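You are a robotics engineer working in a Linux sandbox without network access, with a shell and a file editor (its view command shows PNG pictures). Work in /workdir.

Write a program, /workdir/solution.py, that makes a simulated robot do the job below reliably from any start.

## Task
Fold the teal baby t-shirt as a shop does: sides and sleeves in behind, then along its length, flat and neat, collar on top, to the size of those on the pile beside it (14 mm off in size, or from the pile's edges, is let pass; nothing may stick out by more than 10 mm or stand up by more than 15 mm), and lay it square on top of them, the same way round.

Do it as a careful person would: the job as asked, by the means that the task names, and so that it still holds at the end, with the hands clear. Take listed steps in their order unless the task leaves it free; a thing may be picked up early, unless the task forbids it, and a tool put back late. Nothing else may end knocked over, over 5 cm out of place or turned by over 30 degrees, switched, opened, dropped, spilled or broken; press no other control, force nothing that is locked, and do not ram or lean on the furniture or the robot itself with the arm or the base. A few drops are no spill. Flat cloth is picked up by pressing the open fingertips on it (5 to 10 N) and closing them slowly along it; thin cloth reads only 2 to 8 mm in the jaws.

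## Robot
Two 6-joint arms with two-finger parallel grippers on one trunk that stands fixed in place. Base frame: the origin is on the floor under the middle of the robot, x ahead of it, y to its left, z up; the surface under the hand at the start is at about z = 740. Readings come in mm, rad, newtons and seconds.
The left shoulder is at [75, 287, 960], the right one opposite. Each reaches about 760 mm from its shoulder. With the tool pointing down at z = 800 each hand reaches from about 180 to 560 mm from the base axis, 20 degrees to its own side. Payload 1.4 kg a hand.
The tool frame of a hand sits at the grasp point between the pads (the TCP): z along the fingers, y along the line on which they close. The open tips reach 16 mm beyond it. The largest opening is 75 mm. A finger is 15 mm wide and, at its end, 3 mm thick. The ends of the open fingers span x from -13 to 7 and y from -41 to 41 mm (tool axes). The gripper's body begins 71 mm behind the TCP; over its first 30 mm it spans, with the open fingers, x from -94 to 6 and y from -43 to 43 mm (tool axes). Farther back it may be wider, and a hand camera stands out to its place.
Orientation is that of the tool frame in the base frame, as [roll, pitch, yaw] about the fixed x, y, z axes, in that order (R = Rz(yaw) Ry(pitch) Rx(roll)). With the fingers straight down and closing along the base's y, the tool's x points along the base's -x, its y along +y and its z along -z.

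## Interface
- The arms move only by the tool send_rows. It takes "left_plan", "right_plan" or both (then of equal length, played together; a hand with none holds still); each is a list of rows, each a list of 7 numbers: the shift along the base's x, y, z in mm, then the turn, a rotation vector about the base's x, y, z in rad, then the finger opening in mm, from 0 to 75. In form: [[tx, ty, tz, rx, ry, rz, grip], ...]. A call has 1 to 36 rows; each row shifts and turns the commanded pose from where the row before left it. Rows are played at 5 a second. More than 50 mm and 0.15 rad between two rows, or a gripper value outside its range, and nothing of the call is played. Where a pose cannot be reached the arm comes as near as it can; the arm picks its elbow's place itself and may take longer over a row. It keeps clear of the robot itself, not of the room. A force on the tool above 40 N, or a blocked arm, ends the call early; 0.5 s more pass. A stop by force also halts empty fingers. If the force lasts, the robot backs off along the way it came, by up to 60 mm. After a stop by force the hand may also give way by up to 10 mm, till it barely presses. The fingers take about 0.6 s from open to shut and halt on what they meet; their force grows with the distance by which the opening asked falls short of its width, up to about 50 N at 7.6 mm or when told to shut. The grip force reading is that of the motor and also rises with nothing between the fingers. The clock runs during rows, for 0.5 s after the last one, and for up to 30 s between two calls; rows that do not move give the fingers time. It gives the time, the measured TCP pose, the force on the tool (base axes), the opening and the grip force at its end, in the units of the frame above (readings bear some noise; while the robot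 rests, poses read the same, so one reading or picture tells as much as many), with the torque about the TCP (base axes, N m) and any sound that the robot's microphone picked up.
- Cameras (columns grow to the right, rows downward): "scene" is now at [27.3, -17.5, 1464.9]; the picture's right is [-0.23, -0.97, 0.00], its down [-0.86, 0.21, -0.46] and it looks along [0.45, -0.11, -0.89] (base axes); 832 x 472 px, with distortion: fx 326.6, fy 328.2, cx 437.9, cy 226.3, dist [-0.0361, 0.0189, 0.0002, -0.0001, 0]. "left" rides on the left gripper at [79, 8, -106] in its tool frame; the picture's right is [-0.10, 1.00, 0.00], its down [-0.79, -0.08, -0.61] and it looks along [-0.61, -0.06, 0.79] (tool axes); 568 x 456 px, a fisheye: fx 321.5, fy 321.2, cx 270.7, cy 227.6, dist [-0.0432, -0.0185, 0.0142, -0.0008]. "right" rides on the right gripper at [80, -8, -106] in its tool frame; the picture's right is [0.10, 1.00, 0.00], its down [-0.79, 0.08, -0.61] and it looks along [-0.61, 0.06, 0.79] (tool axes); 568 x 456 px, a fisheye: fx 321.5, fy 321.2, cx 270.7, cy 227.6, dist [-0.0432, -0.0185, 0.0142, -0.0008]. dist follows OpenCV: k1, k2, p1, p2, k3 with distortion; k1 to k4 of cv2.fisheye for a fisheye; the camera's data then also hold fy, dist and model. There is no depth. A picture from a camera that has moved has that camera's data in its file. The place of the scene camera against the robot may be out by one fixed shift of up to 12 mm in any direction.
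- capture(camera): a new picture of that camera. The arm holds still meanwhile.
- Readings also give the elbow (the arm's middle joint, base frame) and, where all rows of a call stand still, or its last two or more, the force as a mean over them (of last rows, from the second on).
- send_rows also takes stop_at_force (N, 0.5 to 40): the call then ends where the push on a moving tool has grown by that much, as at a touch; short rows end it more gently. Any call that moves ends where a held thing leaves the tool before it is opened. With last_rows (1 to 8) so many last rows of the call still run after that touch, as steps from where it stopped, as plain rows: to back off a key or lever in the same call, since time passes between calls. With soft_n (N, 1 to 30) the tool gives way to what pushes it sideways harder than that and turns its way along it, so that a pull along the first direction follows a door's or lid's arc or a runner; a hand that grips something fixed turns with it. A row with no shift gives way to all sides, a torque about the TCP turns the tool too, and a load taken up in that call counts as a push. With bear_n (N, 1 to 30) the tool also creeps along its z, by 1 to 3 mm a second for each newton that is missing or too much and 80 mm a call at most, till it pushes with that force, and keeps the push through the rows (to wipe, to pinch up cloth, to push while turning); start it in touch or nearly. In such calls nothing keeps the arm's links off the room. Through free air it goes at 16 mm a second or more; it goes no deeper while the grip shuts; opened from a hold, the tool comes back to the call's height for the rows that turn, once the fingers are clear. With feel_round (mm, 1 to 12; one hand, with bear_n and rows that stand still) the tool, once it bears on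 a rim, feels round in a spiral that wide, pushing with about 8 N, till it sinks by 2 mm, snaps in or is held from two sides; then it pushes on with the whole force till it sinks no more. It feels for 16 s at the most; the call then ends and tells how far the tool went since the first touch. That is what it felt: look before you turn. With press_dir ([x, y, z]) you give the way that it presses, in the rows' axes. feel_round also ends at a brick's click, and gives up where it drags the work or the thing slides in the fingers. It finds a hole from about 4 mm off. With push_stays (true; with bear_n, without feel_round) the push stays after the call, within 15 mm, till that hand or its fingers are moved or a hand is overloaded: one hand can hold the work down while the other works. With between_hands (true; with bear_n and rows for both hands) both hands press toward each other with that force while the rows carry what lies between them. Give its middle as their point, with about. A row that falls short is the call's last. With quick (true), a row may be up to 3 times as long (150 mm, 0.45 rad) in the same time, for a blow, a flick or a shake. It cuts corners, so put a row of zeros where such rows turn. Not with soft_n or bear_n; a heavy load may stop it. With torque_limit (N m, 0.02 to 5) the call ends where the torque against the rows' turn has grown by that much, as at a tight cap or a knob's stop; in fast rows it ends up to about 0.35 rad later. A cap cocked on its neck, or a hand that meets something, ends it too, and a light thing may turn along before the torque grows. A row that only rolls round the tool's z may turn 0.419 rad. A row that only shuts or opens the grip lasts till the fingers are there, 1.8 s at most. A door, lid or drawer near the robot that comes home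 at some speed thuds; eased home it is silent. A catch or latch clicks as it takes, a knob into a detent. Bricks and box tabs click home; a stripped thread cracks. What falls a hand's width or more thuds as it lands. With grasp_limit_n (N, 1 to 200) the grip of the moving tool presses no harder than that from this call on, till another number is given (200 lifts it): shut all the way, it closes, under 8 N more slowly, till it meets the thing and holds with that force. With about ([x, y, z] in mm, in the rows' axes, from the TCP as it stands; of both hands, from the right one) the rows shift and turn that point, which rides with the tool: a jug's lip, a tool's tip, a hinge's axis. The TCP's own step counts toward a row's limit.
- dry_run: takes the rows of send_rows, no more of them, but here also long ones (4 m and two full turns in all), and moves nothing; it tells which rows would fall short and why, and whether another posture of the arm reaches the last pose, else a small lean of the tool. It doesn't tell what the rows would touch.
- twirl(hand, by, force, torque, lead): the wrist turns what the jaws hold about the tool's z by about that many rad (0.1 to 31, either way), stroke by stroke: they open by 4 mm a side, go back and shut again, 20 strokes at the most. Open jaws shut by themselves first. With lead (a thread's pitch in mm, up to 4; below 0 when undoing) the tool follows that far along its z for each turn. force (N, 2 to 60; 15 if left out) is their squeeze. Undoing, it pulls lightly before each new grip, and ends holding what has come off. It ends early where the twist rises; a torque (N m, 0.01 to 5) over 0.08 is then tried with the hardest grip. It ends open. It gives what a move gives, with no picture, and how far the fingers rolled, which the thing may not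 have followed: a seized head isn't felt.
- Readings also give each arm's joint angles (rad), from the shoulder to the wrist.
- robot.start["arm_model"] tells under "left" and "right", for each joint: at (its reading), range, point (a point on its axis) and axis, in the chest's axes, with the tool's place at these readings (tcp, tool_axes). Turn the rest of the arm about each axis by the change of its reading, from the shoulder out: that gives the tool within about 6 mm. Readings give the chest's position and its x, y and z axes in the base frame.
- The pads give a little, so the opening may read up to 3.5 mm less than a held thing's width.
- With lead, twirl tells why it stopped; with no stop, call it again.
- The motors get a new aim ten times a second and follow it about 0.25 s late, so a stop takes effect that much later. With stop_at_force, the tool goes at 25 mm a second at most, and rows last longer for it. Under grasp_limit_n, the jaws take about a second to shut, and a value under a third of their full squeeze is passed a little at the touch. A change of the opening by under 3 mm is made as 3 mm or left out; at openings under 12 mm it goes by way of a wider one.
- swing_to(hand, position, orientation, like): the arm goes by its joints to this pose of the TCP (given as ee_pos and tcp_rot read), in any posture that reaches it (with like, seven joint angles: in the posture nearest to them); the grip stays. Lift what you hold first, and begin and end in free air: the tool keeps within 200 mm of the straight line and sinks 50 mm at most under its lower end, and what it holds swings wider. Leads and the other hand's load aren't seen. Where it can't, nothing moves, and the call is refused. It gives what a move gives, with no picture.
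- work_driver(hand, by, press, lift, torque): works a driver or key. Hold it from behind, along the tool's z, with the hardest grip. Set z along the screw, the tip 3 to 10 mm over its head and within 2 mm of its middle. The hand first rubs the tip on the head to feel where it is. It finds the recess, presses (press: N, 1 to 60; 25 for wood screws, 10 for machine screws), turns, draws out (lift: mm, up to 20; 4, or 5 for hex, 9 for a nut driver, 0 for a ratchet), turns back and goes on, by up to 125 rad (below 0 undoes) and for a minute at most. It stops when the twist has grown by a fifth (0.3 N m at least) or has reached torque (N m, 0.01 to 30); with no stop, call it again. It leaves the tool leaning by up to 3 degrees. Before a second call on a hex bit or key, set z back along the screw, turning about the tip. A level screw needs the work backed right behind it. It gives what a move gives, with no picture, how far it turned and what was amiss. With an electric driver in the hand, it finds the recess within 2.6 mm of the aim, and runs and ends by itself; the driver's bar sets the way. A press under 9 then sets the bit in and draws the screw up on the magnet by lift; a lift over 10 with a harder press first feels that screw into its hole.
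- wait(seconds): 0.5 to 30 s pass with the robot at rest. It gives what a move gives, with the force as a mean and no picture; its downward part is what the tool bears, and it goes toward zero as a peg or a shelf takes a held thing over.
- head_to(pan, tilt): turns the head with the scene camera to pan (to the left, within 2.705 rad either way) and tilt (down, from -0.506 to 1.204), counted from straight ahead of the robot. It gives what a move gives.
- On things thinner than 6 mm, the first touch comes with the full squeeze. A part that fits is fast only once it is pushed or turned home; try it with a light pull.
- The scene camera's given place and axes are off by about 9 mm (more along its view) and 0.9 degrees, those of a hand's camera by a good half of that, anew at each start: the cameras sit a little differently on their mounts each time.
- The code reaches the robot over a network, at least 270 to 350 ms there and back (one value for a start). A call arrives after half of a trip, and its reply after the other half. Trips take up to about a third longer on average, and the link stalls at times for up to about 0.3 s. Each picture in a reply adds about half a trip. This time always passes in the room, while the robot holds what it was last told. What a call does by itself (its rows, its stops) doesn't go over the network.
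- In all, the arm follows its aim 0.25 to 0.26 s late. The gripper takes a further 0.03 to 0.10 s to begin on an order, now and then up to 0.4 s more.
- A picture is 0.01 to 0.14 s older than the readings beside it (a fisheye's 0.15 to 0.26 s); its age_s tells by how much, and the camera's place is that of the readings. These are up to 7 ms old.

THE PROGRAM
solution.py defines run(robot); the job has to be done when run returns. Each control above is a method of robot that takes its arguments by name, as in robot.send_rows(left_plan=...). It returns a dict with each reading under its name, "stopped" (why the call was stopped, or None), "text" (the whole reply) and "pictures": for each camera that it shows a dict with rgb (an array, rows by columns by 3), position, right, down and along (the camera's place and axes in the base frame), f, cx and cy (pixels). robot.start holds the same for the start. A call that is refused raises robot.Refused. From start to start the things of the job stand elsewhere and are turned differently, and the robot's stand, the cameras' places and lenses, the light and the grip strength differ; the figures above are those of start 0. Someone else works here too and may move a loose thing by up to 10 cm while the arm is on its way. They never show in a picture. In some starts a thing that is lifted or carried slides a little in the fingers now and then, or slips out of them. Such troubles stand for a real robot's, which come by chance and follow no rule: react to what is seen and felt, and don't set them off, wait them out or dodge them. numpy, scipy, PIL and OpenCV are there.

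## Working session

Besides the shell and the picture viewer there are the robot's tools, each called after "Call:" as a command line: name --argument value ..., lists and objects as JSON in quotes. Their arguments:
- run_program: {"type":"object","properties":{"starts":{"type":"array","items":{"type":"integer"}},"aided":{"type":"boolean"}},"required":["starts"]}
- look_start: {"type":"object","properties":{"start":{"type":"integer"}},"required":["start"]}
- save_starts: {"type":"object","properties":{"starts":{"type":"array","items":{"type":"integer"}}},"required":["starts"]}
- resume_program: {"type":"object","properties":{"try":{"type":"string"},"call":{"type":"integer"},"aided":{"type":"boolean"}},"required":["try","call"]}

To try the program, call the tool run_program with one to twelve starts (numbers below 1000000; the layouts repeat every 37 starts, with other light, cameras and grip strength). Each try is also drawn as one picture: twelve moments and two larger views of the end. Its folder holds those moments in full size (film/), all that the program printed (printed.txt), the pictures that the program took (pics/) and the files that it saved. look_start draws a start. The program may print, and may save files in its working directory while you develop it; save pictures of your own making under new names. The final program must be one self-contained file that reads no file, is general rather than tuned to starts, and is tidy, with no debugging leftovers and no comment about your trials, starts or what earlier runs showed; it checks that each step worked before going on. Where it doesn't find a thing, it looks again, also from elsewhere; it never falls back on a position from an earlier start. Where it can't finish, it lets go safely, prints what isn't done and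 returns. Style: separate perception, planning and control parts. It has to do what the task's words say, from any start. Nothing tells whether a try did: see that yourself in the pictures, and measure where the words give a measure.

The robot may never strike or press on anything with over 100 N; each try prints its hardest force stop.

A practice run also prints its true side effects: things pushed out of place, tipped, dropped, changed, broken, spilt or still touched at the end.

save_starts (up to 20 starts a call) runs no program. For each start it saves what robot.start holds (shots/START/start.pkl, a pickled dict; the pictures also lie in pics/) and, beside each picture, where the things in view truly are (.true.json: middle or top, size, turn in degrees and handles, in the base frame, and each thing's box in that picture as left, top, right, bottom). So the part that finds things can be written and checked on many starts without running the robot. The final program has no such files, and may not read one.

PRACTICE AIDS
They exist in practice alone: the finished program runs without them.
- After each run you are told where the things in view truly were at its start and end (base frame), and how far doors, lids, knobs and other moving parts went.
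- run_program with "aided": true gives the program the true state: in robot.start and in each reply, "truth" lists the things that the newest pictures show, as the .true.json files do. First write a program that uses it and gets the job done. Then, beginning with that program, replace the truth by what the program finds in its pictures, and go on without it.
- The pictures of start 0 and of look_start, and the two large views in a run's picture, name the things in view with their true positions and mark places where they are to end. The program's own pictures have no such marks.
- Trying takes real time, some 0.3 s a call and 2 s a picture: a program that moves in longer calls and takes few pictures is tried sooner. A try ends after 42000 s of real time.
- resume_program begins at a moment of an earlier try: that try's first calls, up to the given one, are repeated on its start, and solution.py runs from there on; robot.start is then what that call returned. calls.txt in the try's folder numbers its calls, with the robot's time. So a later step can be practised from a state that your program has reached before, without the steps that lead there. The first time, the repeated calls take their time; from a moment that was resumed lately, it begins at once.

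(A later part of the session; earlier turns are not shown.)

```bash
cd /workdir/dev; cat c_kin.py e_ctl.py z_dbg.py show.py
```

```text
# ---------------------------------------------------------------------------------------- planning: the arms

SHOULDER = {"left": np.array([60.0, 300.0, 960.0]), "right": np.array([60.0, -300.0, 960.0])}
UPPER_ARM, FOREARM = 264.0, 252.3
# Balls that fill the arm: link (upper arm, forearm, wrist, hand), centre in that link's axes, radius.
BALLS = np.array([(0, 80, 0, 0, 38), (0, 140, 0, 0, 38), (0, 200, 0, 0, 38),
                  (1, 0, 0, 0, 57), (1, 20, 0, 45, 55), (1, 70, 0, 42, 48), (1, 120, 0, 28, 42), (1, 165, 0, 18, 40),
                  (1, 210, 0, 10, 36), (2, 0, 0, 0, 42), (2, 70, 0, 0, 34), (2, 70, 0, 45, 34), (2, 70, 0, 85, 34),
                  (3, 93, 0, -122, 20), (3, 40, 0, -120, 12), (3, -45, 0, -141, 34), (3, -11, 25, -71, 28),
                  (3, -11, -25, -71, 28), (3, -73, 32, -79, 26), (3, -73, -32, -79, 26), (3, -8, 0, -33, 24),
                  (3, 3, 0, 5, 10)], float)
LINK, RADII = BALLS[:, 0].astype(int), BALLS[:, 4]


def posture(hand, tips, axes):
    """For many poses: how far the arm is from its joints' limits, and the centres of balls that fill it."""
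    x, y, z = axes[:, :, 0], axes[:, :, 1], axes[:, :, 2]
    tcp = tips - axes @ TIP
    knuckle = tcp - 44 * x - 169.9 * z
    out = unit((knuckle - SHOULDER[hand]) * [1, 1, 0])
    across = np.cross(UP, out)
    link = unit(z - dot(z, across) * across)
    wrist, shoulder = knuckle - 70.4 * link, SHOULDER[hand] + 20 * out

    def slope(v):
        return np.arctan2(v[:, 2:], dot(v, out))

    span = np.linalg.norm(wrist - shoulder, axis=1, keepdims=True)
    rise = slope(wrist - shoulder) + np.arccos(
        np.clip((UPPER_ARM ** 2 + span ** 2 - FOREARM ** 2) / (2 * UPPER_ARM * span), -1, 1))
    elbow = shoulder + UPPER_ARM * (np.cos(rise) * out + np.sin(rise) * UP)
    pitch = slope(wrist - elbow) - slope(link) - 0.24
    unrolled = unit(across - dot(across, z) * z)
    roll = np.arctan2(dot(np.cross(y, unrolled), z), dot(unrolled, y))
    slack = np.hstack([508 - span, span - 110, 200 * (1.52 - abs(pitch)), 200 * (2.02 - abs(roll)),
                       200 * (1.4 - abs(np.arcsin(np.clip(dot(z, across), -1, 1))))]).min(1)
    along = np.stack([unit(elbow - shoulder), unit(wrist - elbow), link], 1)
    sideways = np.broadcast_to(across[:, None], along.shape)
    frames = np.concatenate([np.stack([along, sideways, np.cross(along, sideways)], -1), axes[:, None]], 1)
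    origins = np.stack([shoulder, elbow, wrist, tcp], 1)
    return slack, origins[:, LINK] + (frames[:, LINK] * BALLS[:, None, 1:4]).sum(-1)


def gaps(balls, others, mine=slice(None), theirs=slice(None)):
    a, b = balls[:, mine], others[:, theirs]
    square = dot(a, a) + dot(b, b).swapaxes(1, 2) - 2 * a @ b.swapaxes(1, 2)
    return np.sqrt(np.maximum(square, 0)) - RADII[mine, None] - RADII[theirs]


class Room:
    """What the arms keep clear of: the robot's own shelf, the table, the wall and the cupboard on the right."""

    def __init__(self, far, right):
        self.near, self.far, self.right = far - 500, far, right

    def clearance(self, hand, balls):
        x, y, z = np.moveaxis(balls, -1, 0)
        cupboard = np.hypot(np.maximum(self.far - 355 - x, 0), np.maximum(y - self.right + 62, 0))
        furniture = (np.minimum(cupboard, self.far - x) - RADII).min(1) - 14
        table = (z - TABLE_Z - RADII)[:, :-2].min(1) - 18
        beyond = np.stack([x - 157, abs(y) - 430, abs(z - 830) - 32])
        shelf = np.linalg.norm(np.maximum(beyond, 0), axis=0) + np.minimum(beyond.max(0), 0)
        foot = np.hypot(np.hypot(x - 60, y - SHOULDER[hand][1]), np.maximum(z - 1000, 0)) - 54
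        shelf[:, -2:] -= 12
        body = (np.minimum(shelf, foot) - RADII)[:, LINK >= 2].min(1)
        return [furniture, table, body, gaps(balls, balls, LINK == 3, LINK == 0).min((1, 2)) - 5]

    def spare(self, poses):
        """poses: hand -> (tips, angles). The room to spare in mm, a row for each kind of limit."""
        arms = {hand: posture(hand, tips, tool_axes(angles)) for hand, (tips, angles) in poses.items()}
        spare = [row for hand, (slack, balls) in arms.items() for row in [slack] + self.clearance(hand, balls)]
        if len(arms) == 2:
            apart, arm = gaps(arms["left"][1], arms["right"][1]), LINK < 3
            spare += [apart[:, arm].min((1, 2)) - 12, apart[:, :, arm].min((1, 2)) - 12,
                      apart[:, ~arm][:, :, ~arm].min((1, 2)) - 8]
        return np.array(spare)

    def least_spare(self, paths):
        return self.spare({hand: (np.array([p.tip for p in path]), np.array([p.angles for p in path]))
                           for hand, path in paths.items()}).min()


def blend(way, t):
    """The weights of a way's points at the shares t of its length."""
    length = np.concatenate([[0], np.cumsum(np.linalg.norm(np.diff(way, axis=0), axis=1) + 1e-6)])
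    return np.stack([np.interp(t * length[-1], length, column) for column in np.eye(len(way))], -1)


class Move:
    """A hand's wished way from one pose to another, and how freely the planner may depart from it.
    sweep: how far along its closing line the hand stands from the start before it has pinched."""

    def __init__(self, start, goal, free_start=(0, 0, 0), free_goal=(0, 0, 0), roam=0.0, way=None, sweep=0.0):
        self.start, self.goal, self.roam, self.sweep, self.grip = start, goal, roam, sweep, goal.grip
        self.freedom = np.array([free_start, free_goal, (0.3, 0.25, 0.25)], float)
        self.way = np.array([start.tip, goal.tip] if way is None else way, float)

    def at(self, t, x):
        """Tips and angles at the shares t of the way, for each row of departures x."""
        tips = blend(self.way, t) @ self.way
        t = t[None, :, None]
        bump = 4 * t * (1 - t)
        first, last, middle = (self.freedom[k] * x[:, None, 3 * k:3 * k + 3] for k in range(3))
        angles = (1 - t) * (self.start.angles + first) + t * (self.goal.angles + last) + bump * middle
        shift = self.roam * x[:, None, 9:12]
        shift[..., 2] = np.maximum(shift[..., 2], 0)
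        yaw = angles[..., :1]
        return tips + bump * shift + self.sweep * (t < 0) * (np.cos(yaw) * [0, 1, 0] - np.sin(yaw) * [1, 0, 0]), angles


class Track:
    """A fixed way with the tool's angles at each of its points, and the changes to them that the planner may make."""

    def __init__(self, way, angles, changes, grip):
        self.way, self.angles, self.grip = np.array(way, float), np.array(angles, float), grip
        self.changes = np.array([np.broadcast_to(change, self.angles.shape) for change in changes])

    def at(self, t, x):
        weights = blend(self.way, t)
        angles = self.angles + np.tensordot(x[:, :len(self.changes)], self.changes, 1)
        return np.tile(weights @ self.way, (len(x), 1, 1)), weights @ angles


def minimise(residuals, size):
    """Damped Gauss-Newton from the wish itself and, if that stays tight, from the best of some samples."""
    def descend(x):
        for _ in range(18):
            r = residuals(np.vstack([x, x + 0.02 * np.eye(size)]))
            slope = (r[1:] - r[0]) / 0.02
            steps = np.array([np.linalg.solve(slope @ slope.T + damping * np.eye(size), -slope @ r[0])
                              for damping in (0, 3, 30, 300)])
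            tries = x + np.vstack([steps, 0.4 * steps])
            costs = (residuals(tries) ** 2).sum(1)
            if costs.min() > 0.99 * (r[0] ** 2).sum() - 1e-3:
                return (r[0] ** 2).sum(), x
            x = tries[np.argmin(costs)]
        return costs.min(), x

    best = descend(np.zeros(size))
    chance = np.random.default_rng(0)
    for side, enough in ((1, 12), (-1, 16), (0, 20), (-1, 30), (1, 40), (-1, 50)):
        if best[0] > enough:
            samples = 0.6 * side * best[1] + chance.normal(size=(100, size))
            seeds = samples[np.argsort((residuals(samples) ** 2).sum(1))[:2]]
            best = min([best] + [descend(x) for x in seeds], key=lambda found: found[0])
    return best[1]


def plan_moves(room, moves, step=45.0, hover=0.0, still=None):
    """Paths for hands that move together, each from its first pose to its last, at most step mm a row.
    There is also room to hover that high over both ends. still: the poses of the hands that stay."""
    checks = np.append(np.linspace(0, 1, 15), [-1e-3, -1e-3, 1])

    def residuals(x):
        poses = {}
        for k, (hand, move) in enumerate(moves.items()):
            tips, angles = move.at(checks, x[:, 12 * k:12 * k + 12])
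            if hover:
                tips[:, -2:, 2] += hover
            poses[hand] = tips.reshape(-1, 3), angles.reshape(-1, 3)
        for hand, pose in (still or {}).items():
            poses.setdefault(hand, tuple(np.tile(v, (len(x) * len(checks), 1)) for v in (pose.tip, pose.angles)))
        spare = room.spare(poses).T.reshape(len(x), -1)
        return np.hstack([x, np.minimum(spare - 8, 0) / 4 + np.minimum(spare - 2, 0) / 2])

    x = minimise(residuals, 12 * len(moves))
    for count in range(2, 100):
        t = np.linspace(0, 1, count + 1)
        t = 0.7 * t + 0.3 * (3 * t ** 2 - 2 * t ** 3)
        ways = [move.at(t, x[None, 12 * k:12 * k + 12]) for k, move in enumerate(moves.values())]
        if all(np.linalg.norm(np.diff(tips[0], axis=0), axis=1).max() <= step
               and np.linalg.norm(np.diff(angles[0], axis=0), axis=1).max() <= 0.135 for tips, angles in ways):
            break
    return {hand: [Pose(*pose, move.grip) for pose in zip(tips[0], angles[0])]
            for (hand, move), (tips, angles) in zip(moves.items(), ways)}


def line(start, goal, step=45.0, least=1):
    turn = np.linalg.norm(goal.angles - start.angles)
    count = max(least, int(np.ceil(max(np.linalg.norm(goal.tip - start.tip) / step, turn / 0.135))))
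    return [start.toward(goal, (k + 1) / count) for k in range(count)]


# ----------------------------------------------------------------------------------------------------- control

class Arms:
    """Plays paths of poses. bias: where a hand reads itself to be, less where its fingertips really are."""

    def __init__(self, robot):
        self.robot, self.reading = robot, robot.start
        self.aim = {h: self.pose(h) for h in HANDS}
        self.bias = {h: UP.copy() for h in HANDS}
        self.room = Room(900, -600)
        DBG.arms = self  # DEV

    def pose(self, hand):
        axes = Rotation.from_euler("xyz", self.reading[hand + "_tcp_rot"]).as_matrix()
        return Pose(self.reading[hand + "_ee_pos"] + axes @ TIP, tool_angles(axes), min(75.0, self.opening(hand)))

    def opening(self, hand):
        return float(self.reading[hand + "_opening"])

    def plan(self, moves, step=45.0, hover=0.0):
        return DBG.spare(self.room, plan_moves(self.room, moves, step, hover, self.aim))  # DEV
        return plan_moves(self.room, moves, step, hover, self.aim)

    def route(self, goals, starts=None):
        """Free paths to these poses, clear of the room and of the other arm."""
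        paths = self.plan({h: Move((starts or self.aim)[h], goal, roam=45.0) for h, goal in goals.items()})
        return {h: path[1:] for h, path in paths.items()}

    def play(self, paths, **options):
        """True if all rows were played; otherwise the aims are set to where the hands are."""
        dense = {h: [self.aim[h]] for h in paths}
        for k in range(max(len(path) for path in paths.values())):
            goals = {h: path[min(k, len(path) - 1)] for h, path in paths.items()}
            count = max(len(line(dense[h][-1], goal, 47.0)) for h, goal in goals.items())
            for h, goal in goals.items():
                dense[h] += line(dense[h][-1], goal, 47.0, count)
        rows = {h: [[*(b.tcp - a.tcp), *turn_between(a.axes, b.axes), float(np.clip(b.grip, 0, 75))]
                    for a, b in zip(path, path[1:])] for h, path in dense.items()}
        for first in range(0, len(next(iter(rows.values()))), 36):
            plans = {h + "_plan": np.array(r[first:first + 36]).tolist() for h, r in rows.items()}
            self.reading = self.robot.send_rows(**plans, **options)
            for h, path in dense.items():
                self.aim[h] = path[min(first + 36, len(path) - 1)]
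            DBG.call(self, dense, options)  # DEV
            if self.reading["stopped"] or "out of reach" in self.reading["text"]:
                for h in paths:
                    self.aim[h] = self.pose(h).moved(grip=self.aim[h].grip)
                return False
        return True

    def move(self, paths):
        if not self.play(paths):
            raise Again("a hand was stopped on its way")

    def bear(self, paths, force):
        """Plays the paths with the fingertips pressing down."""
        played = self.play(paths, bear_n=force, press_dir=[0, 0, -1])
        for h in paths:
            self.aim[h] = self.aim[h].moved((self.pose(h).tip[2] - 6 * played - self.aim[h].tip[2]) * UP)
        return played

    def park(self, hands=HANDS, rise=0.0):
        lifted = {h: self.aim[h].moved(rise * UP) for h in hands}
        way = self.route({h: PARK[h] for h in hands}, lifted)
        self.move({h: [lifted[h]] * (rise > 0) + way[h] for h in hands})

    def back_off(self):
        """Opens the hands where they are and takes them out of the way."""
        low = [h for h in HANDS if self.aim[h].tip[2] < TABLE_Z + 150]
        self.play({h: [self.aim[h].moved(6 * UP, max(self.aim[h].grip, 24))] * 3 for h in HANDS})
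        if low:
            self.play({h: line(self.aim[h], self.aim[h].moved(45 * UP), 15) for h in low})
        self.play(self.route(PARK))

    def hover(self, poses, height):
        way = self.route({h: p.moved(self.bias[h] + (height + 22) * UP) for h, p in poses.items()})
        self.move({h: way[h] + [p.moved(self.bias[h] + height * UP)] * 2 for h, p in poses.items()})

    def lower(self, poses, heights):
        self.move({h: [p.moved(self.bias[h] + z * UP) for z in heights] for h, p in poses.items()})

    def touch(self, hand):
        """Feels down for the surface and gives the height at which the hand reads it."""
        start = self.aim[hand]
        for _ in range(2):
            self.play({hand: line(self.aim[hand], start.moved(-29 * UP), 1.5)}, stop_at_force=12)
            if start.tip[2] - self.aim[hand].tip[2] > 3:
                break
        return self.pose(hand).tip[2]

    def pinch(self, grabs):
        """Presses the open fingertips on the cloth and closes them along it."""
        paths = {}
        for h, grab in grabs.items():
            poses = [p.moved(self.bias[h]) for p in grab.closing()]
            paths[h] = poses[:1] * 4 + poses[1:] + [poses[-1].moved(0.3 * grab.inward)]
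        if not self.bear(paths, grab.cloth.force):
            self.bear({h: [path[-1]] * 4 for h, path in paths.items()}, grab.cloth.force)
        for h, grab in grabs.items():
            self.bias[h][2] = self.pose(h).tip[2] - TABLE_Z - grab.cloth.thick

    def carry(self, paths):
        """Moves held cloth. If a hold is lost before most of the way is done, the cloth is laid back."""
        if self.play({h: path[1:] + path[-1:] for h, path in paths.items()}):
            if all(self.opening(h) > 0.5 for h in paths):
                return
        hand, path = next(iter(paths.items()))
        done = int(np.argmin([np.linalg.norm(p.tip - self.aim[hand].tip) for p in path]))
        DBG.p('CARRY STOPPED', done, len(path))  # DEV
        if done > 0.7 * len(path):
            self.play({h: path[done:] for h, path in paths.items()})
            return
        self.play({h: path[done::-1] for h, path in paths.items()})
        raise Again("the cloth slipped out of the fingers")

    def release(self, grabs, opening, out):
        steps = {h: release_moves(grab, self.aim[h], opening, out) for h, grab in grabs.items()}
        away = self.plan({h: move for h, (_, move) in steps.items()}, 14)
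        way = self.route({h: PARK[h] for h in grabs}, {h: away[h][-1] for h in grabs})
        if not self.play({h: steps[h][0] + away[h][1:] + way[h] for h in grabs}):
            self.back_off()

    def press_along(self, tracks, force):
        """Sets the fingertips on the cloth, takes it along the tracks and rises from it."""
        paths = self.plan(tracks, 13, 40)
        way = self.route({h: path[0].moved(50 * UP) for h, path in paths.items()})
        self.move({h: way[h] + [path[0].moved(z * UP) for z in (30, 15, 5)] for h, path in paths.items()})
        self.bear({h: path[:1] * 5 + path[1:] + path[-1:] for h, path in paths.items()}, force)
        self.move({h: [self.aim[h].moved(z * UP) for z in (25, 50)] for h in paths})


class Dbg:
    def __init__(s):
        s.f = open('log.txt', 'w'); s.t0 = time.time(); s.n = 0; s.arms = None; s.tag = ''; s.calls = 0
    def p(s, *a):
        print(*[np.round(x, 1) if isinstance(x, (np.ndarray, float)) else x for x in a], file=s.f, flush=True)
    def begin(s, robot):
        if 'VARY' in globals(): VARY(robot)
    def call(s, arms, paths, options):
        r = arms.reading
        out = '  t%.1f w%.0f n%d %s' % (r['time_s'], time.time() - s.t0, max(map(len, paths.values())), ','.join(options)[:4])
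        for h in paths:
            m = arms.pose(h); a = arms.aim[h]
            out += ' |%s tip %s err %s r%s F %s op %.1f' % (h[0], m.tip.round(0), (m.tip - a.tip).round(1), (turn_between(a.axes, m.axes) / DEG).round(0), np.round(r[h + '_force']), arms.opening(h))
        stop = r['stopped'] or ''
        print(out.replace('. ', ' ').replace('.]', ']').replace('  ', ' '), 'touch' if 'as much as was asked' in stop else stop and 'STOP ' + stop, file=s.f, flush=True)
        extra = [l for l in r['text'].split('\n') if 'reach' in l]
        if extra: s.p('   REACH', str(extra)[:300])
    def spare(s, room, paths):
        a = room.spare({h: (np.array([q.tip for q in p]), np.array([q.angles for q in p])) for h, p in paths.items()})
        i, j = np.unravel_index(a.argmin(), a.shape)
        names = [h[0] + n for h in paths for n in ('Reach', 'Furn', 'Table', 'Body', 'Fold')] + ['AA', 'AA', 'HH']
        if a.min() < 1: s.p('   SPARE', round(a.min()), names[i], '%d/%d' % (j, a.shape[1]), s.tag)
        return paths
    def snap(s, robot, cam):
        import pickle
        r = robot.capture(camera=cam); s.n += 1
        with open('snap_%02d_%s_%s.pkl' % (s.n, s.tag, cam), 'wb') as f:
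            pickle.dump(dict(pic=r['pictures'][cam], truth=r.get('truth'), reading={k: v for k, v in (s.arms.reading if s.arms else {}).items() if k not in ('pictures', 'text', 'truth')}), f)
        t = {x['name'].split()[x['name'].startswith('folded')]: x for x in r.get('truth') or []}
        s.last = t.get('teal')
        if cam == 'scene' and 'teal' in t and 'yellow' in t:
            s.p('   TRUE', s.tag, str([t['teal'].get(k) for k in ('centre', 'top_z', 'neck')]).replace('.0', ''), 'pile', str(t['yellow']['centre'][:2] + [t['yellow']['yaw'] + 90]).replace('.0', ''))
        return r
    def look(s, job, tag, cam='scene'):
        s.tag = tag; s.snap(job.arms.robot, cam)
    def pinched(s, job, grabs, attempt):
        for h, g in grabs.items():
            s.p('PINCH', h, attempt, job.arms.opening(h), 'yaw', round(g.yaw / DEG), 'lean', round(g.lean / DEG), 'open', g.opening)
            if job.arms.opening(h) < g.cloth.holds or g.cloth is not SINGLE: s.look(job, 'shut', h)
    def end(s, job):
        arms, P = job.arms, job.pile
        if not job.arms.robot.start.get('truth'): return
        p = Pose(at_height(P.origin - 60 * P.v - 390 * heading(66 * DEG), 90), [66 * DEG, 32 * DEG, 0], 75)
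        p.tip[0] = max(p.tip[0], 260)
        path = arms.plan({'right': Move(arms.aim['right'], p, free_goal=(.2, .2, .2), roam=45)})
        if arms.room.spare({'right': (np.array([q.tip for q in path['right']]), np.array([q.angles for q in path['right']]))}).min() > 0:
            arms.play({'right': path['right'][1:]}); s.look(job, 'side', 'right')


DBG = Dbg()
"""show.py RUN PATTERN [starts] : mosaics of snapshots"""
import sys,glob
from cam import *
def snaps(run,s,pat): return sorted(glob.glob(f'/workdir/runs/{run}_start{s}/snap_*{pat}*.pkl'))
def L(f): return pickle.load(open(f,'rb'))
def teal(x):
    for t in x.get('truth') or []:
        if 'teal' in t['name']: return t
def gam(im,g=.75): return (255*(im/255.)**g).astype(np.uint8)
def lab(im,t):
    im=np.ascontiguousarray(im);cv2.putText(im,t,(3,14),0,.5,(255,255,255),1,cv2.LINE_AA);return im
def top(f,w=300,h=420,res=1.2,c=None,z=745):
    x=L(f);c=c if c is not None else teal(x)['centre']
    return lab(gam(ortho(x['pic'],z,c[0]-h/2-10,c[0]+h/2-10,c[1]-w/2,c[1]+w/2,res)),f.split('start',1)[1].replace('/snap','')[:-10])
def hand(f,crop=(90,400,110,470),s=1):
    im=L(f)['pic']['rgb'][::-1,::-1][crop[0]:crop[1],crop[2]:crop[3]]
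    return lab(gam(cv2.resize(im,None,fx=s,fy=s,interpolation=cv2.INTER_AREA)),f.split('start',1)[1].replace('/snap','')[:-4])
def mosaic(rows,name='/workdir/dev/m.png'):
    H=[max(i.shape[0] for i in r) for r in rows if r];rows=[r for r in rows if r];W=max(sum(i.shape[1] for i in r) for r in rows)
    M=np.zeros((sum(H),W,3),np.uint8);y=0
    for r,h in zip(rows,H):
        x=0
        for i in r: M[y:y+i.shape[0],x:x+i.shape[1]]=i;x+=i.shape[1]
        y+=h
    save(name,M)
def near(f,c=None,r=80,size=256):
    x=L(f);t=teal(x);c=np.array(c if c is not None else t['centre'],float);px=project(x['pic'],c[None])[0].astype(int)
    im=np.pad(x['pic']['rgb'],((r,r),(r,r),(0,0)))[px[1]:px[1]+2*r,px[0]:px[0]+2*r]
    if 'scene' not in f: im=im[::-1,::-1]
    return lab(gam(cv2.resize(im,(size,size),interpolation=cv2.INTER_CUBIC)),f.split('start',1)[1].replace('/snap','')[:-4]+(' %d'%t['top_z'] if t else ''))
```

```bash
cd /workdir/dev; cat d_plan.py
```

```text
# --------------------------------------------------------------------------------------- planning: the cloth

PARK = {"left": Pose([265, 420, 965], [30 * DEG, 0, 0], 40), "right": Pose([205, -235, 975], [0, 4 * DEG, 0], 40)}
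CREASE = np.array([77.0, 80.0])  # from the shirt's middle to a side fold, near the hem and near the shoulder
CREASE_AT = (50.0, 280.0)
CUFF_HOLD, CORNER_HOLD = np.array([252.0, 184.0]), np.array([26.0, 117.0])
SHOULDER_HOLD, LENGTH_FOLD = 312.0, 158.0  # from the hem
TURN_HOLD = np.array([-22.0, 0.0])  # from the folded shirt's middle
NEAREST_HEM = 220.0
TRAIL = 6.0
EDGE_HOLD = 28.0  # in from the folded shirt's side

# gap: of the outer fingertip from the rim; thick: the cloth under the lower one; holds: least reading of a good pinch.
Cloth = namedtuple("Cloth", "gap thick holds rim_height hover force")
SINGLE, DOUBLE = Cloth(9, 1.5, 1.0, 3, 23, 6), Cloth(11, 0, 2.2, 3, 24, 2)
PACKET = Cloth(11, 0, 4.2, 4, 24, 2)


class Grab:
    """A pinch of an edge: the inner fingertip presses on the spot, the outer one sweeps in from beyond the rim."""

    def __init__(self, spot, inward, angles, outline, cloth):
        self.spot, self.cloth = np.array(spot, float), cloth
        self.sense = np.sign(closing_line(angles) @ inward)
        self.yaw, self.lean, self.tilt = angles[0], angles[1], self.sense * angles[2]
        self.inward = level(self.sense * closing_line(angles))
        self.opening = 20.0
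        while self.opening < min(48 / np.cos(self.tilt), 70) and any(
                cv2.pointPolygonTest(outline.astype(np.float32), self.spot + beside * heading(self.yaw) - (
                    self.opening + 1.5) * np.cos(self.tilt) * self.inward[:2], True) > -cloth.gap for beside in (-6, 0, 6)):
            self.opening += 1

    def closing(self):
        return [Pose(at_height(self.spot, self.cloth.thick + grip / 2 * abs(np.sin(self.tilt)))
                     - self.inward * (grip / 2 + 1.5 + 0.1 * (self.opening - grip)) * np.cos(self.tilt),
                     [self.yaw, self.lean, self.sense * self.tilt], grip)
                for grip in np.linspace(self.opening, 0, int(self.opening / 5.2) + 1)]

    def bite_deeper(self):
        self.spot += 3 * self.inward[:2]
        self.opening = min(self.opening + 4, 75)
        self.tilt -= 3 * DEG * (self.cloth is SINGLE)


def reflect(point, a, b):
    along, d = unit(np.subtract(b, a)), np.subtract(point, a)
    return a + 2 * (d @ along) * along - d


def fold_way(here, flat, goal, height, fullness=1.6):
    """The way of a held edge over its fold line, from here on: short of taut, so that the rest is not dragged."""
    s = np.linspace(-1, 1, 81)[:, None]
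    power = np.where(s < 0, 1.4, fullness)
    way = flat + (s + 1) / 2 * (goal - flat) + height * (1 - abs(s) ** power) ** (1 / power) * UP
    return np.vstack([here, way[np.argmin(np.linalg.norm(way - here, axis=1)) + 3:]])


def side_holds(side):
    """Where the hands hold one side of the shirt, and how they are turned there: at the cuff and near the hem."""
    k = SIDE[side]
    return {side: (CUFF_HOLD * [1, k], k * 20 * DEG), other(side): (CORNER_HOLD * [1, k], k * 25 * DEG)}


def side_moves(side, frame, crease, bias, held=None):
    """Both hands take one side over the crease: from where they hold it, or else from where they should."""
    k, moves = SIDE[side], {}
    for hand, (uv, yaw) in side_holds(side).items():
        end = reflect(uv, *np.transpose([CREASE_AT, k * crease]))
        flat = at_height(frame.world(uv), 0) + bias[hand]
        goal = at_height(frame.world(end), 14 + (hand == side) + 3 * (hand == side == "right")) + bias[hand]
        start = held[hand] if held else Pose(flat, [frame.angle + yaw, 0, 0], 0)
        turn = 0.15 if hand == side else 0.35
        moves[hand] = Move(start, Pose(goal, [2 * frame.angle - start.angles[0], 0, k * 18 * DEG], 0),
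                           (0, 0, 0) if held else (turn, 0.35, 0), (turn, 0.4, 0.3), sweep=0 if held else 17 * k,
                           way=fold_way(start.tip, flat, goal, 0.42 * np.linalg.norm(uv - end)))
    return moves


def tightening_moves(side, frame, excess, held):
    """The held side is drawn on by twice what its crease lies too far out. The crease relaxes a little when let go."""
    excess = np.nan_to_num(np.where(np.isnan(excess), excess[::-1], excess)) + 2
    return {hand: Move(held[hand], held[hand].moved(level(-2 * SIDE[side] * pull * frame.v)), free_goal=(0.1, 0.2, 0.15))
            for hand, pull in zip((other(side), side), np.clip(excess, -3, 12))}


def shoulder_angles(hand, frame, slant, lean, tilt):
    """slant: of the closing line from the shirt's length, outward; tilt: the outer finger lower. In degrees."""
    return np.array([frame.angle / DEG - SIDE[hand] * (90 - slant), lean, -SIDE[hand] * tilt]) * DEG


def shoulder_stances(frame, holds, bias):
    """How the hands stand to scoop up the corners at the shoulders."""
    poses = {h: Pose(at_height(frame.world(uv), 0) + bias[h], shoulder_angles(h, frame, 60, 18, 32), 0)
             for h, uv in holds.items()}
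    return {h: Move(p, p.moved(45 * UP), (0.08, 0.12, 0), (0.08, 0.12, 0.05), sweep=18 * SIDE[h]) for h, p in poses.items()}


def shift_into_reach(room, frame):
    """How far the shirt is to be slid for both hands to get at its shoulders, clear of the wall and the cupboard."""
    x, y = frame.world([SHOULDER_HOLD, 0])
    too_far = max(x - min(545 - 0.2 * abs(y), room.far - 100), 0)
    return np.array([-too_far, np.clip(room.right + 290 - y, -too_far / 4, too_far / 4)])


def shoulder_lifts(frame, held, drawn):
    """The shoulders go up, which draws the hem this far away from the robot."""
    moves = {}
    for hand, pose in held.items():
        top = pose.tip + level((drawn - 55) * frame.u + 2 * SIDE[hand] * frame.v) + 124 * UP
        moves[hand] = Move(pose, Pose(top, shoulder_angles(hand, frame, 30, 42, 8), 0), free_goal=(0.2, 0.2, 0.3),
                           way=[pose.tip, pose.tip + 25 * UP, top])
    return moves


def shoulder_moves(frame, holds, bias, held):
    """The shoulders go over to the hem, low enough for the sleeves to hang straight, and a little farther apart."""
    moves = {}
    for hand, (u, v) in holds.items():
        flat = at_height(frame.world([u, v]), 0) + bias[hand]
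        goal = at_height(frame.world([2 * LENGTH_FOLD - u, v + 2 * SIDE[hand]]), 22) + bias[hand]
        moves[hand] = Move(held[hand], Pose(goal, shoulder_angles(hand, frame, -48, 25, -24), 0), free_goal=(0.12, 0.15, 0.2),
                           way=fold_way(held[hand].tip, flat, goal, 0.95 * (u - LENGTH_FOLD), 1.1))
    return moves


def pressing_track(spot, yaw, shift=(0, 0), opening=72):
    """Both fingertips stay on the cloth, so the hand keeps its angles. The soft arm trails its aim, which goes on."""
    goal = spot + level(np.add(shift, TRAIL * unit(shift)))
    return Track([spot, goal], [(yaw, 0, 0)] * 2, [(0.4, 0, 0), (0, 0.3, 0)], opening)


def turning_track(packet, goal, bias):
    """Two fingertips turn the folded shirt while they take it round in circles: sliding cloth turns without twisting."""
    turn = 1.065 * wrapped(goal.angle - packet.angle)
    laps = max(0.7 * abs(turn), 1.0)
    s = np.linspace(0, 1, 61)
    radius = 40 * np.minimum(4 * laps * np.minimum(s, 1 - s), 1)
    start, end = packet.world(TURN_HOLD), goal.world(TURN_HOLD)
    way = start + s[:, None] * (end - start) + (radius * heading(np.sign(turn) * 2 * np.pi * laps * s)).T
    angles = (-0.6 + (s[:, None] - 0.5) * turn) * [1, 0, 0]
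    return Track([at_height(xy, 4) + bias for xy in way], angles, [(0.4, 0, 0), (0, 0.3, 0)], 72)


def turning_place(pile, room):
    """Where the folded shirt is to lie for both hands to get at its sides."""
    return Frame([np.clip(pile.origin[0], max(340, room.near + 135), 420), pile.origin[1] - 290], 0.6 * pile.angle)


def carrying_tracks(packet, holds, goal, bias):
    """Both hands take the folded shirt by its sides and carry it onto the pile; it hangs as a shallow trough."""
    tracks = {}
    shares = np.array([0, 0, 0.15, 0.5, 0.85, 1, 1])
    heights = [2, 35, 85, 95, 90, PILE_TOP + 35, PILE_TOP + 8]
    closer = np.array([0, 2, 3, 3, 2, -1, -4])
    tilts = np.array([45, 50, 55, 55, 55, 58, 62]) * DEG
    for hand, uv in holds.items():
        k = SIDE[hand]
        frames = [Frame(packet.origin + share * (goal.origin - packet.origin),
                        packet.angle + share * (goal.angle - packet.angle)) for share in shares]
        way = [at_height(frame.world(uv - [0, k * c]), z) for frame, c, z in zip(frames, closer, heights)]
        angles = [(frame.angle, 0, -k * tilt) for frame, tilt in zip(frames, tilts)]
        changes = [weight * change for weight, sizes in ((np.ones((7, 1)), (18, 10, 3)), (shares[:, None], (10, 10, 8)))
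                   for change in np.diag(sizes) * DEG]
        tracks[hand] = Track(way + bias[hand], angles, changes, 0)
    return tracks


def right_arm_stretch(frame):
    return np.linalg.norm(frame.world([0, -55]) - SHOULDER["right"][:2])


def edge_holds(shape, pile):
    """Where the hands hold the folded shirt's sides; for a far pile, the right one holds nearer to the fold."""
    along = {"left": 6, "right": -16} if right_arm_stretch(pile) > 750 else {"left": 12, "right": 12}
    return {h: np.array([u, SIDE[h] * ((SIDE[h] * shape[abs(shape[:, 0] - u) < 20, 1]).max() - EDGE_HOLD)])
            for h, u in along.items()}


def plan_carry(room, packet, holds, pile, bias):
    """The paths onto the pile, and by how much they stop to the right of it because the right hand reaches no farther."""
    for short in range(0, 170, 12):
        goal = Frame(pile.world([0, -short]), pile.angle)
        if right_arm_stretch(goal) < 790:
            paths = plan_moves(room, carrying_tracks(packet, holds, goal, bias), 36, 30)
            if room.least_spare({"right": paths["right"][-3:]}) > 3:
                return paths, short
    raise Trouble("the pile is out of reach")


def drawing_move(held, shift):
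    """The held edge is drawn along just over the pile."""
    goal = held.moved(level(shift))
    return Move(held, goal, free_goal=(0.2, 0.3, 0.4), way=[held.tip, held.tip + 6 * UP, goal.tip + 6 * UP, goal.tip])


def release_moves(grab, pose, opening, out):
    """The jaws open without lifting the cloth's edge, then sweep outward over it and rise."""
    across = grab.sense * pose.axes[:, 1]
    outward = unit(level(across))
    opens = [pose.moved(-across * (grip - 4) / 2 + outward * shift, grip)
             for grip, shift in ((0.55 * opening, 0.18 * opening), (opening, 0.4 * opening))]
    way = [opens[-1].tip + a * outward + b * UP for a, b in ((0, 0), (0.75 * out, 3), (out, 14), (out - 6, 42))]
    return opens, Move(opens[-1], Pose(way[-1], pose.angles * [1, 1, 0.7], opening), free_goal=(0.1, 0.3, 0.5), way=way)
```

```bash
cd /workdir/dev; cat j_job.py
```

```text
# ----------------------------------------------------------------------------------------------------- the job

class Job:
    """frame: where the shirt lies. shape: its outline in that frame when it was last seen whole."""

    def __init__(self, robot):
        self.arms, self.eyes = Arms(robot), Eyes(robot)
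        self.frame, self.shape = Frame((0, 0), 0), SHIRT
        self.crease = CREASE.copy()
        self.pile = self.size = None

    def steps(self):
        return [("finding the shirt", self.survey),
                ("making room for the hands", self.make_room),
                ("folding in the left side", lambda: self.fold_side("left")),
                ("folding in the right side", lambda: self.fold_side("right")),
                ("folding the shirt along its length", self.fold_length),
                ("turning the shirt the right way round", self.turn_round),
                ("laying the shirt on the pile", self.lay_on_pile),
                ("patting the shirt flat and square", self.finish)]

    def attempt(self, step):
        for tries_left in (2, 1, 0):
            try:
                return step()
            except Again as reason:
                DBG.p('AGAIN', reason)  # DEV
                if not tries_left:
                    raise Trouble(reason) from reason
                self.arms.back_off()

    # Looking

    def locate(self, height=4):
        """Finds the shirt as it was last left, wherever it now lies."""
        DBG.tag = 'locate'  # DEV
        patch = self.eyes.shirt(height)
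        fit = place_shape(self.shape, patch, self.frame.angle)
        DBG.p('locate', self.frame.local(fit.frame.origin), fit.frame.angle / DEG, round(100 * fit.share))  # DEV
        if fit.share < 0.6:
            raise Trouble("the shirt does not lie as it should")
        self.frame, self.shape = fit.frame, fit.frame.local(patch.outline)
        return patch

    def follow(self, height, unchanged, guess=None, reach=25):
        """Follows the shirt by that part of its rim which has kept its shape, while the arms hide some of it."""
        patch, guess = self.eyes.shirt(height), guess or self.frame
        fit = match(self.shape, patch.rim(unchanged(*guess.local(patch.points).T)), guess, reach, 0.14)
        DBG.p('follow', DBG.tag, self.frame.local(fit.frame.origin), (fit.frame.angle - self.frame.angle) / DEG, round(100 * fit.share))  # DEV
        self.frame = fit.frame if fit.share > 0.6 else guess
        return patch

    def check_unmoved(self, height):
        fit = match(self.shape, self.eyes.shirt(height).rim(), self.frame, 25, 0.14)
        if fit.share < 0.5 or np.linalg.norm(fit.frame.origin - self.frame.origin) > 12:
            raise Again("the shirt has moved")

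    def offset_seen(self, hand, sight, shape, spot, height):
        """Where the hand's camera sees a spot of the shirt, less where it is taken to be; None if it is unsure."""
        bias = self.arms.bias[hand]
        fit = seen_from_hand(*sight, height + bias[2], shape, Frame(self.frame.origin + bias[:2], self.frame.angle))
        offset = fit.frame.world(self.frame.local(spot)) - spot
        DBG.p('   align', hand, offset, 'turn', (fit.frame.angle - self.frame.angle) / DEG, 'share', round(fit.share * 100), 'scale', round(fit.scale * 100), 'z', bias[2])  # DEV
        return offset if fit.share > 0.6 else None

    def sight(self, hand):
        DBG.tag = 'hover'  # DEV
        pose = self.arms.pose(hand)
        return self.eyes.hand_view(hand, pose), pose.tip

    def survey(self):
        """Finds the shirt and the table, and ties the scene camera to the arms by a look from the left hand."""
        arms = self.arms
        arms.park()
        DBG.tag = 'start'  # DEV
        self.frame, edges = self.eyes.survey()
        arms.room = Room(edges[0] - 25, edges[1])
        spot = self.frame.world([205, 150])
        wish = Pose(at_height(spot, 25), [self.frame.angle + 10 * DEG, -10 * DEG, 0], 40)
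        stance = arms.plan({"left": Move(wish, wish, (0.4, 0.3, 0), (0.4, 0.3, 0))}, hover=35)["left"][0]
        arms.hover({"left": stance}, 5)
        offset = self.offset_seen("left", self.sight("left"), SHIRT, spot, 3)
        self.check_unmoved(3)
        if offset is None:
            raise Again("the hand's camera does not find the shirt")
        self.eyes.shift[:2] += offset
        arms.room = Room(*(edges + offset))
        DBG.p('shift', self.eyes.shift, 'room', edges + offset)  # DEV
        arms.park(["left"], 20)

    # Taking hold

    def take(self, grabs, shape=None):
        """Each hand finds its spot with its own camera, feels for the table and pinches until the jaws read cloth."""
        arms, cloth = self.arms, next(iter(grabs.values())).cloth
        stances = {h: grab.closing()[0] for h, grab in grabs.items()}
        arms.hover(stances, cloth.hover - cloth.thick)
        sights = {h: self.sight(h) for h in grabs}

        def align(hand):
            offset = self.offset_seen(hand, sights[hand], shape, grabs[hand].spot, cloth.rim_height)
            if offset is None or np.linalg.norm(offset - arms.bias[hand][:2]) > 25:
                return None
            change, arms.bias[hand][:2] = np.linalg.norm(offset - arms.bias[hand][:2]), offset
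            return change

        if shape is not None and None in [align(h) for h in grabs]:
            self.check_unmoved(cloth.rim_height)
        arms.lower(stances, (cloth.hover - cloth.thick - 2, cloth.hover - cloth.thick - 6, 9))
        empty = grabs
        for attempt in range(3):
            if attempt:
                for grab in empty.values():
                    grab.bite_deeper()
                stances = {h: grab.closing()[0] for h, grab in empty.items()}
                arms.move({h: [arms.aim[h].moved(9 * UP, 12)] for h in empty})
                arms.lower(stances, (cloth.hover - 8, cloth.hover - 8, 9))
            for h in empty:
                arms.bias[h][2] = arms.touch(h) - stances[h].tip[2]
            astray = {h: stances[h] for h in empty if shape is not None and not attempt and (align(h) or 0) > 3}
            if astray:
                arms.move({h: [arms.aim[h].moved(7 * UP)] + [p.moved(arms.bias[h] + z * UP) for z in (7, 4, 1)]
                           for h, p in astray.items()})
            arms.pinch(empty)
            DBG.pinched(self, empty, attempt)  # DEV
            empty = {h: grab for h, grab in empty.items() if not cloth.holds * (1 - 0.15 * attempt) <= arms.opening(h) < 18}
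            if not empty:
                return
        raise Again("the fingers get no hold of the cloth")

    # Folding

    def fold_side(self, side):
        arms, k = self.arms, SIDE[side]
        self.locate()

        def other_side(u, v):
            return k * v < 45

        loose = self.crease + [5, 8]
        paths = arms.plan(side_moves(side, self.frame, loose, arms.bias), 28, 45)
        grabs = {h: Grab(self.frame.world(uv), -k * self.frame.v, paths[h][0].angles, self.frame.world(SHIRT), SINGLE)
                 for h, (uv, _) in side_holds(side).items()}
        self.take(grabs, SHIRT)
        DBG.tag = 'pinched'  # DEV
        self.follow(4, other_side)
        arms.carry(arms.plan(side_moves(side, self.frame, loose, arms.bias, arms.aim), 24))
        DBG.tag = 'held'  # DEV
        excess = self.follow(4, other_side).crease(self.frame, side) - self.crease
        DBG.p('HELD', side, 'wish', self.crease, 'excess', excess, [arms.opening(h) for h in grabs])  # DEV
        arms.play(arms.plan(tightening_moves(side, self.frame, excess, arms.aim), 10))
        arms.release(grabs, 22, 22)
        DBG.tag = 'folded'  # DEV
        patch = self.follow(4, other_side)
        shape, crease = self.frame.local(patch.outline), patch.crease(self.frame, side)
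        DBG.p('FOLDED', side, crease, 'max', (k * shape[:, 1]).max())  # DEV
        if (k * shape[:, 1]).max() > 110 or np.isnan(crease).any():
            raise Again("the side has not stayed folded")
        self.shape, self.crease = shape, np.clip(2 * CREASE - crease, CREASE - 8, CREASE + 10)

    def slide(self, spots, shift, support=0.0):
        """Fingertips press on the cloth at these spots and take it along."""
        arms = self.arms
        arms.press_along({h: pressing_track(at_height(self.frame.world(uv), support + 4) + arms.bias[h], self.frame.angle, shift)
                          for h, uv in spots.items()}, 4)
        arms.park(spots)
        DBG.p('SLID', shift)  # DEV

    def make_room(self):
        """A hem close to the robot leaves the hands no room: the shirt is drawn away by its shoulders."""
        self.locate()
        too_near = NEAREST_HEM - self.frame.origin[0]
        if too_near > 15:
            self.slide({h: (290, SIDE[h] * 85) for h in HANDS}, too_near * self.frame.u)

    def fold_length(self):
        arms = self.arms
        patch = self.locate()
        shift = shift_into_reach(arms.room, self.frame)
        if np.linalg.norm(shift) > 18:
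            overhang = arms.room.near - self.frame.origin[0] - shift[0]
            self.slide({"left": (max(75, overhang + 40), 0)}, shift)
            patch = self.locate()
        frame = self.frame = match(STRIP, patch.rim(), self.frame, 20, 0.1).frame
        self.shape = frame.local(patch.outline)
        holds = {h: np.array([SHOULDER_HOLD, SIDE[h] * (np.nan_to_num(patch.crease(frame, h)[1], nan=CREASE[1]) - 26)])
                 for h in HANDS}
        paths = arms.plan(shoulder_stances(frame, holds, arms.bias))
        grabs = {h: Grab(frame.world(holds[h]), -SIDE[h] * frame.v, paths[h][0].angles, patch.outline, DOUBLE) for h in HANDS}
        self.take(grabs, self.shape)
        drawn = max(max(arms.room.near + 45, 278) - frame.origin[0], 15)
        arms.carry(arms.plan(shoulder_lifts(frame, arms.aim, drawn), 30))
        DBG.look(self, 'lifted', 'left'); DBG.look(self, 'lifted', 'right')  # DEV
        DBG.tag = 'drawn'  # DEV
        self.follow(4, lambda u, v: u < 130, Frame(frame.world([drawn, 0]), frame.angle), 50)
        arms.carry(arms.plan(shoulder_moves(self.frame, holds, arms.bias, arms.aim), 32, 20))
        DBG.look(self, 'laidover')  # DEV
        arms.release(grabs, 26, 22)
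        self.frame = Frame(self.frame.origin, self.frame.angle - np.pi)
        self.find_packet()
        if abs(self.size - PILE_SIZE).max() > 35:
            raise (Again if self.size[0] > 320 else Trouble)("the shirt has not come out at the size of the pile")

    # Stacking

    def find_packet(self, support=0.0):
        DBG.tag = 'packet'  # DEV
        self.frame, self.shape = self.eyes.packet(support, self.frame.angle)
        self.size = np.ptp(self.shape, axis=0)
        DBG.p('PACKET', self.frame.origin, self.frame.angle / DEG, self.size)  # DEV

    def turn_round(self):
        """Turns the folded shirt the way the pile lies, at a place where both hands can get at its sides."""
        arms, hand = self.arms, "left"
        DBG.tag = 'pile'  # DEV
        goal = turning_place(self.eyes.pile(), arms.room)
        for _ in range(3):
            self.find_packet()
            if abs(wrapped(goal.angle - self.frame.angle)) < 16 * DEG and np.linalg.norm(goal.origin - self.frame.origin) < 35:
                self.frame = Frame(self.frame.origin, wrapped(self.frame.angle))
                return
            arms.press_along({hand: turning_track(self.frame, goal, arms.bias[hand])}, 4)
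            arms.park([hand])
            self.frame = goal
        raise Trouble("the folded shirt does not turn under the fingers")

    def lay_on_pile(self):
        arms = self.arms
        DBG.tag = 'pile'  # DEV
        self.pile = self.eyes.pile()
        DBG.p('PILE', self.pile.origin, self.pile.angle / DEG)  # DEV
        self.find_packet()
        packet, outline = self.frame, self.frame.world(self.shape)
        holds = edge_holds(self.shape, self.pile)
        bias = {h: arms.bias[h].copy() for h in HANDS}
        paths, short = plan_carry(arms.room, packet, holds, self.pile, bias)
        DBG.spare(arms.room, paths); DBG.p('SHORT', short)  # DEV
        grabs = {h: Grab(packet.world(holds[h]), -SIDE[h] * packet.v, paths[h][0].angles, outline, PACKET) for h in HANDS}
        self.take(grabs)
        for grab in grabs.values():
            grab.sense *= -1
        DBG.tag = 'scooped'  # DEV
        if (abs(self.pile.local(self.eyes.pile_outline())) - PILE_SIZE / 2).max() > 12:
            arms.release(grabs, 24, 30)
            raise Again("the pile has moved")
        paths = {h: [arms.aim[h]] + [p.moved(arms.bias[h] - bias[h]) for p in path[1:]] for h, path in paths.items()}
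        arms.carry(paths)
        self.straighten({h: path[-3:] for h, path in paths.items()}, short)
        if short:
            arms.release({"right": grabs.pop("right")}, 24, 30)
            self.draw_on(short)
        arms.release(grabs, 24, 30)

    def error_on_pile(self):
        """Where the shirt lies in the pile's frame, and how it is turned against it."""
        DBG.tag = 'laid'  # DEV
        self.frame, self.shape = self.eyes.packet(PILE_TOP, self.pile.angle)
        self.size = np.ptp(self.shape, axis=0)
        DBG.p('LAID', self.pile.local(self.frame.origin), (self.frame.angle - self.pile.angle) / DEG, self.size)  # DEV
        return self.pile.local(self.frame.origin), self.frame.angle - self.pile.angle

    def straighten(self, descents, short):
        """Looks at the shirt while it is still held, and if need be raises it and lays it down anew."""
        for _ in range(2):
            off, turned = self.error_on_pile()
            off = np.clip(off * [1, not short], -30, 30)
            if np.linalg.norm(off) < 4 and abs(turned) < 2.5 * DEG:
                return
            lifts = {h: path[-2::-1] for h, path in descents.items()}
            descents = {h: [p.corrected(self.frame.origin, -self.pile.turned(off), -turned) for p in path]
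                        for h, path in descents.items()}
            if not self.arms.play({h: lifts[h] + path + path[-1:] for h, path in descents.items()}):
                self.arms.play({h: path[-1:] * 2 for h, path in descents.items()})
                return

    def draw_on(self, short):
        """The left hand alone draws the shirt the rest of the way onto the pile."""
        arms, hand = self.arms, "left"
        DBG.look(self, 'laid')  # DEV
        step = short - 10
        for _ in range(3):
            arms.carry(arms.plan({hand: drawing_move(arms.aim[hand], step * self.pile.v)}, 10))
            step = -self.error_on_pile()[0][1]
            if step < 3:
                return

    def finish(self):
        arms, hand = self.arms, "left"
        if np.linalg.norm(self.error_on_pile()[0]) > 50:
            raise Trouble("the shirt does not lie on the pile")
        DBG.p('RESULT')  # DEV
        for uv in ((35, 38), (35, -38), (-55, -38), (-55, 38)):
            spot = at_height(self.frame.world(uv), PILE_TOP + 10) + arms.bias[hand]
            arms.press_along({hand: pressing_track(spot, self.frame.angle, opening=45)}, 6)
        arms.park([hand])
        self.error_on_pile()
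        seen = self.pile.local(self.frame.world(self.shape))
        off = max(abs(np.append(seen.max(0), -seen.min(0)) - np.tile(PILE_SIZE / 2, 2)).max(), abs(self.size - PILE_SIZE).max())
        DBG.p('FINAL', seen.min(0), seen.max(0), 'off', off)  # DEV
        DBG.end(self)  # DEV
        if off > 14:
            raise Trouble(f"it lies on the pile, but is {off:.0f} mm off the pile's size or edges")


def run(robot):
    DBG.begin(robot)  # DEV
    job = Job(robot)
    steps = job.steps()
    for done, (_, step) in enumerate(steps):
        try:
            job.attempt(step)
        except (Trouble, robot.Refused) as reason:
            DBG.p('GIVE UP', reason)  # DEV
            job.arms.back_off()
            print(f"Not done: {', '.join(name for name, _ in steps[done:])} ({reason}).")
            return
        except Exception:  # DEV
            import traceback; DBG.p(traceback.format_exc()); print('crashed'); return  # DEV
    print("The shirt is folded and lies on the pile.")
```

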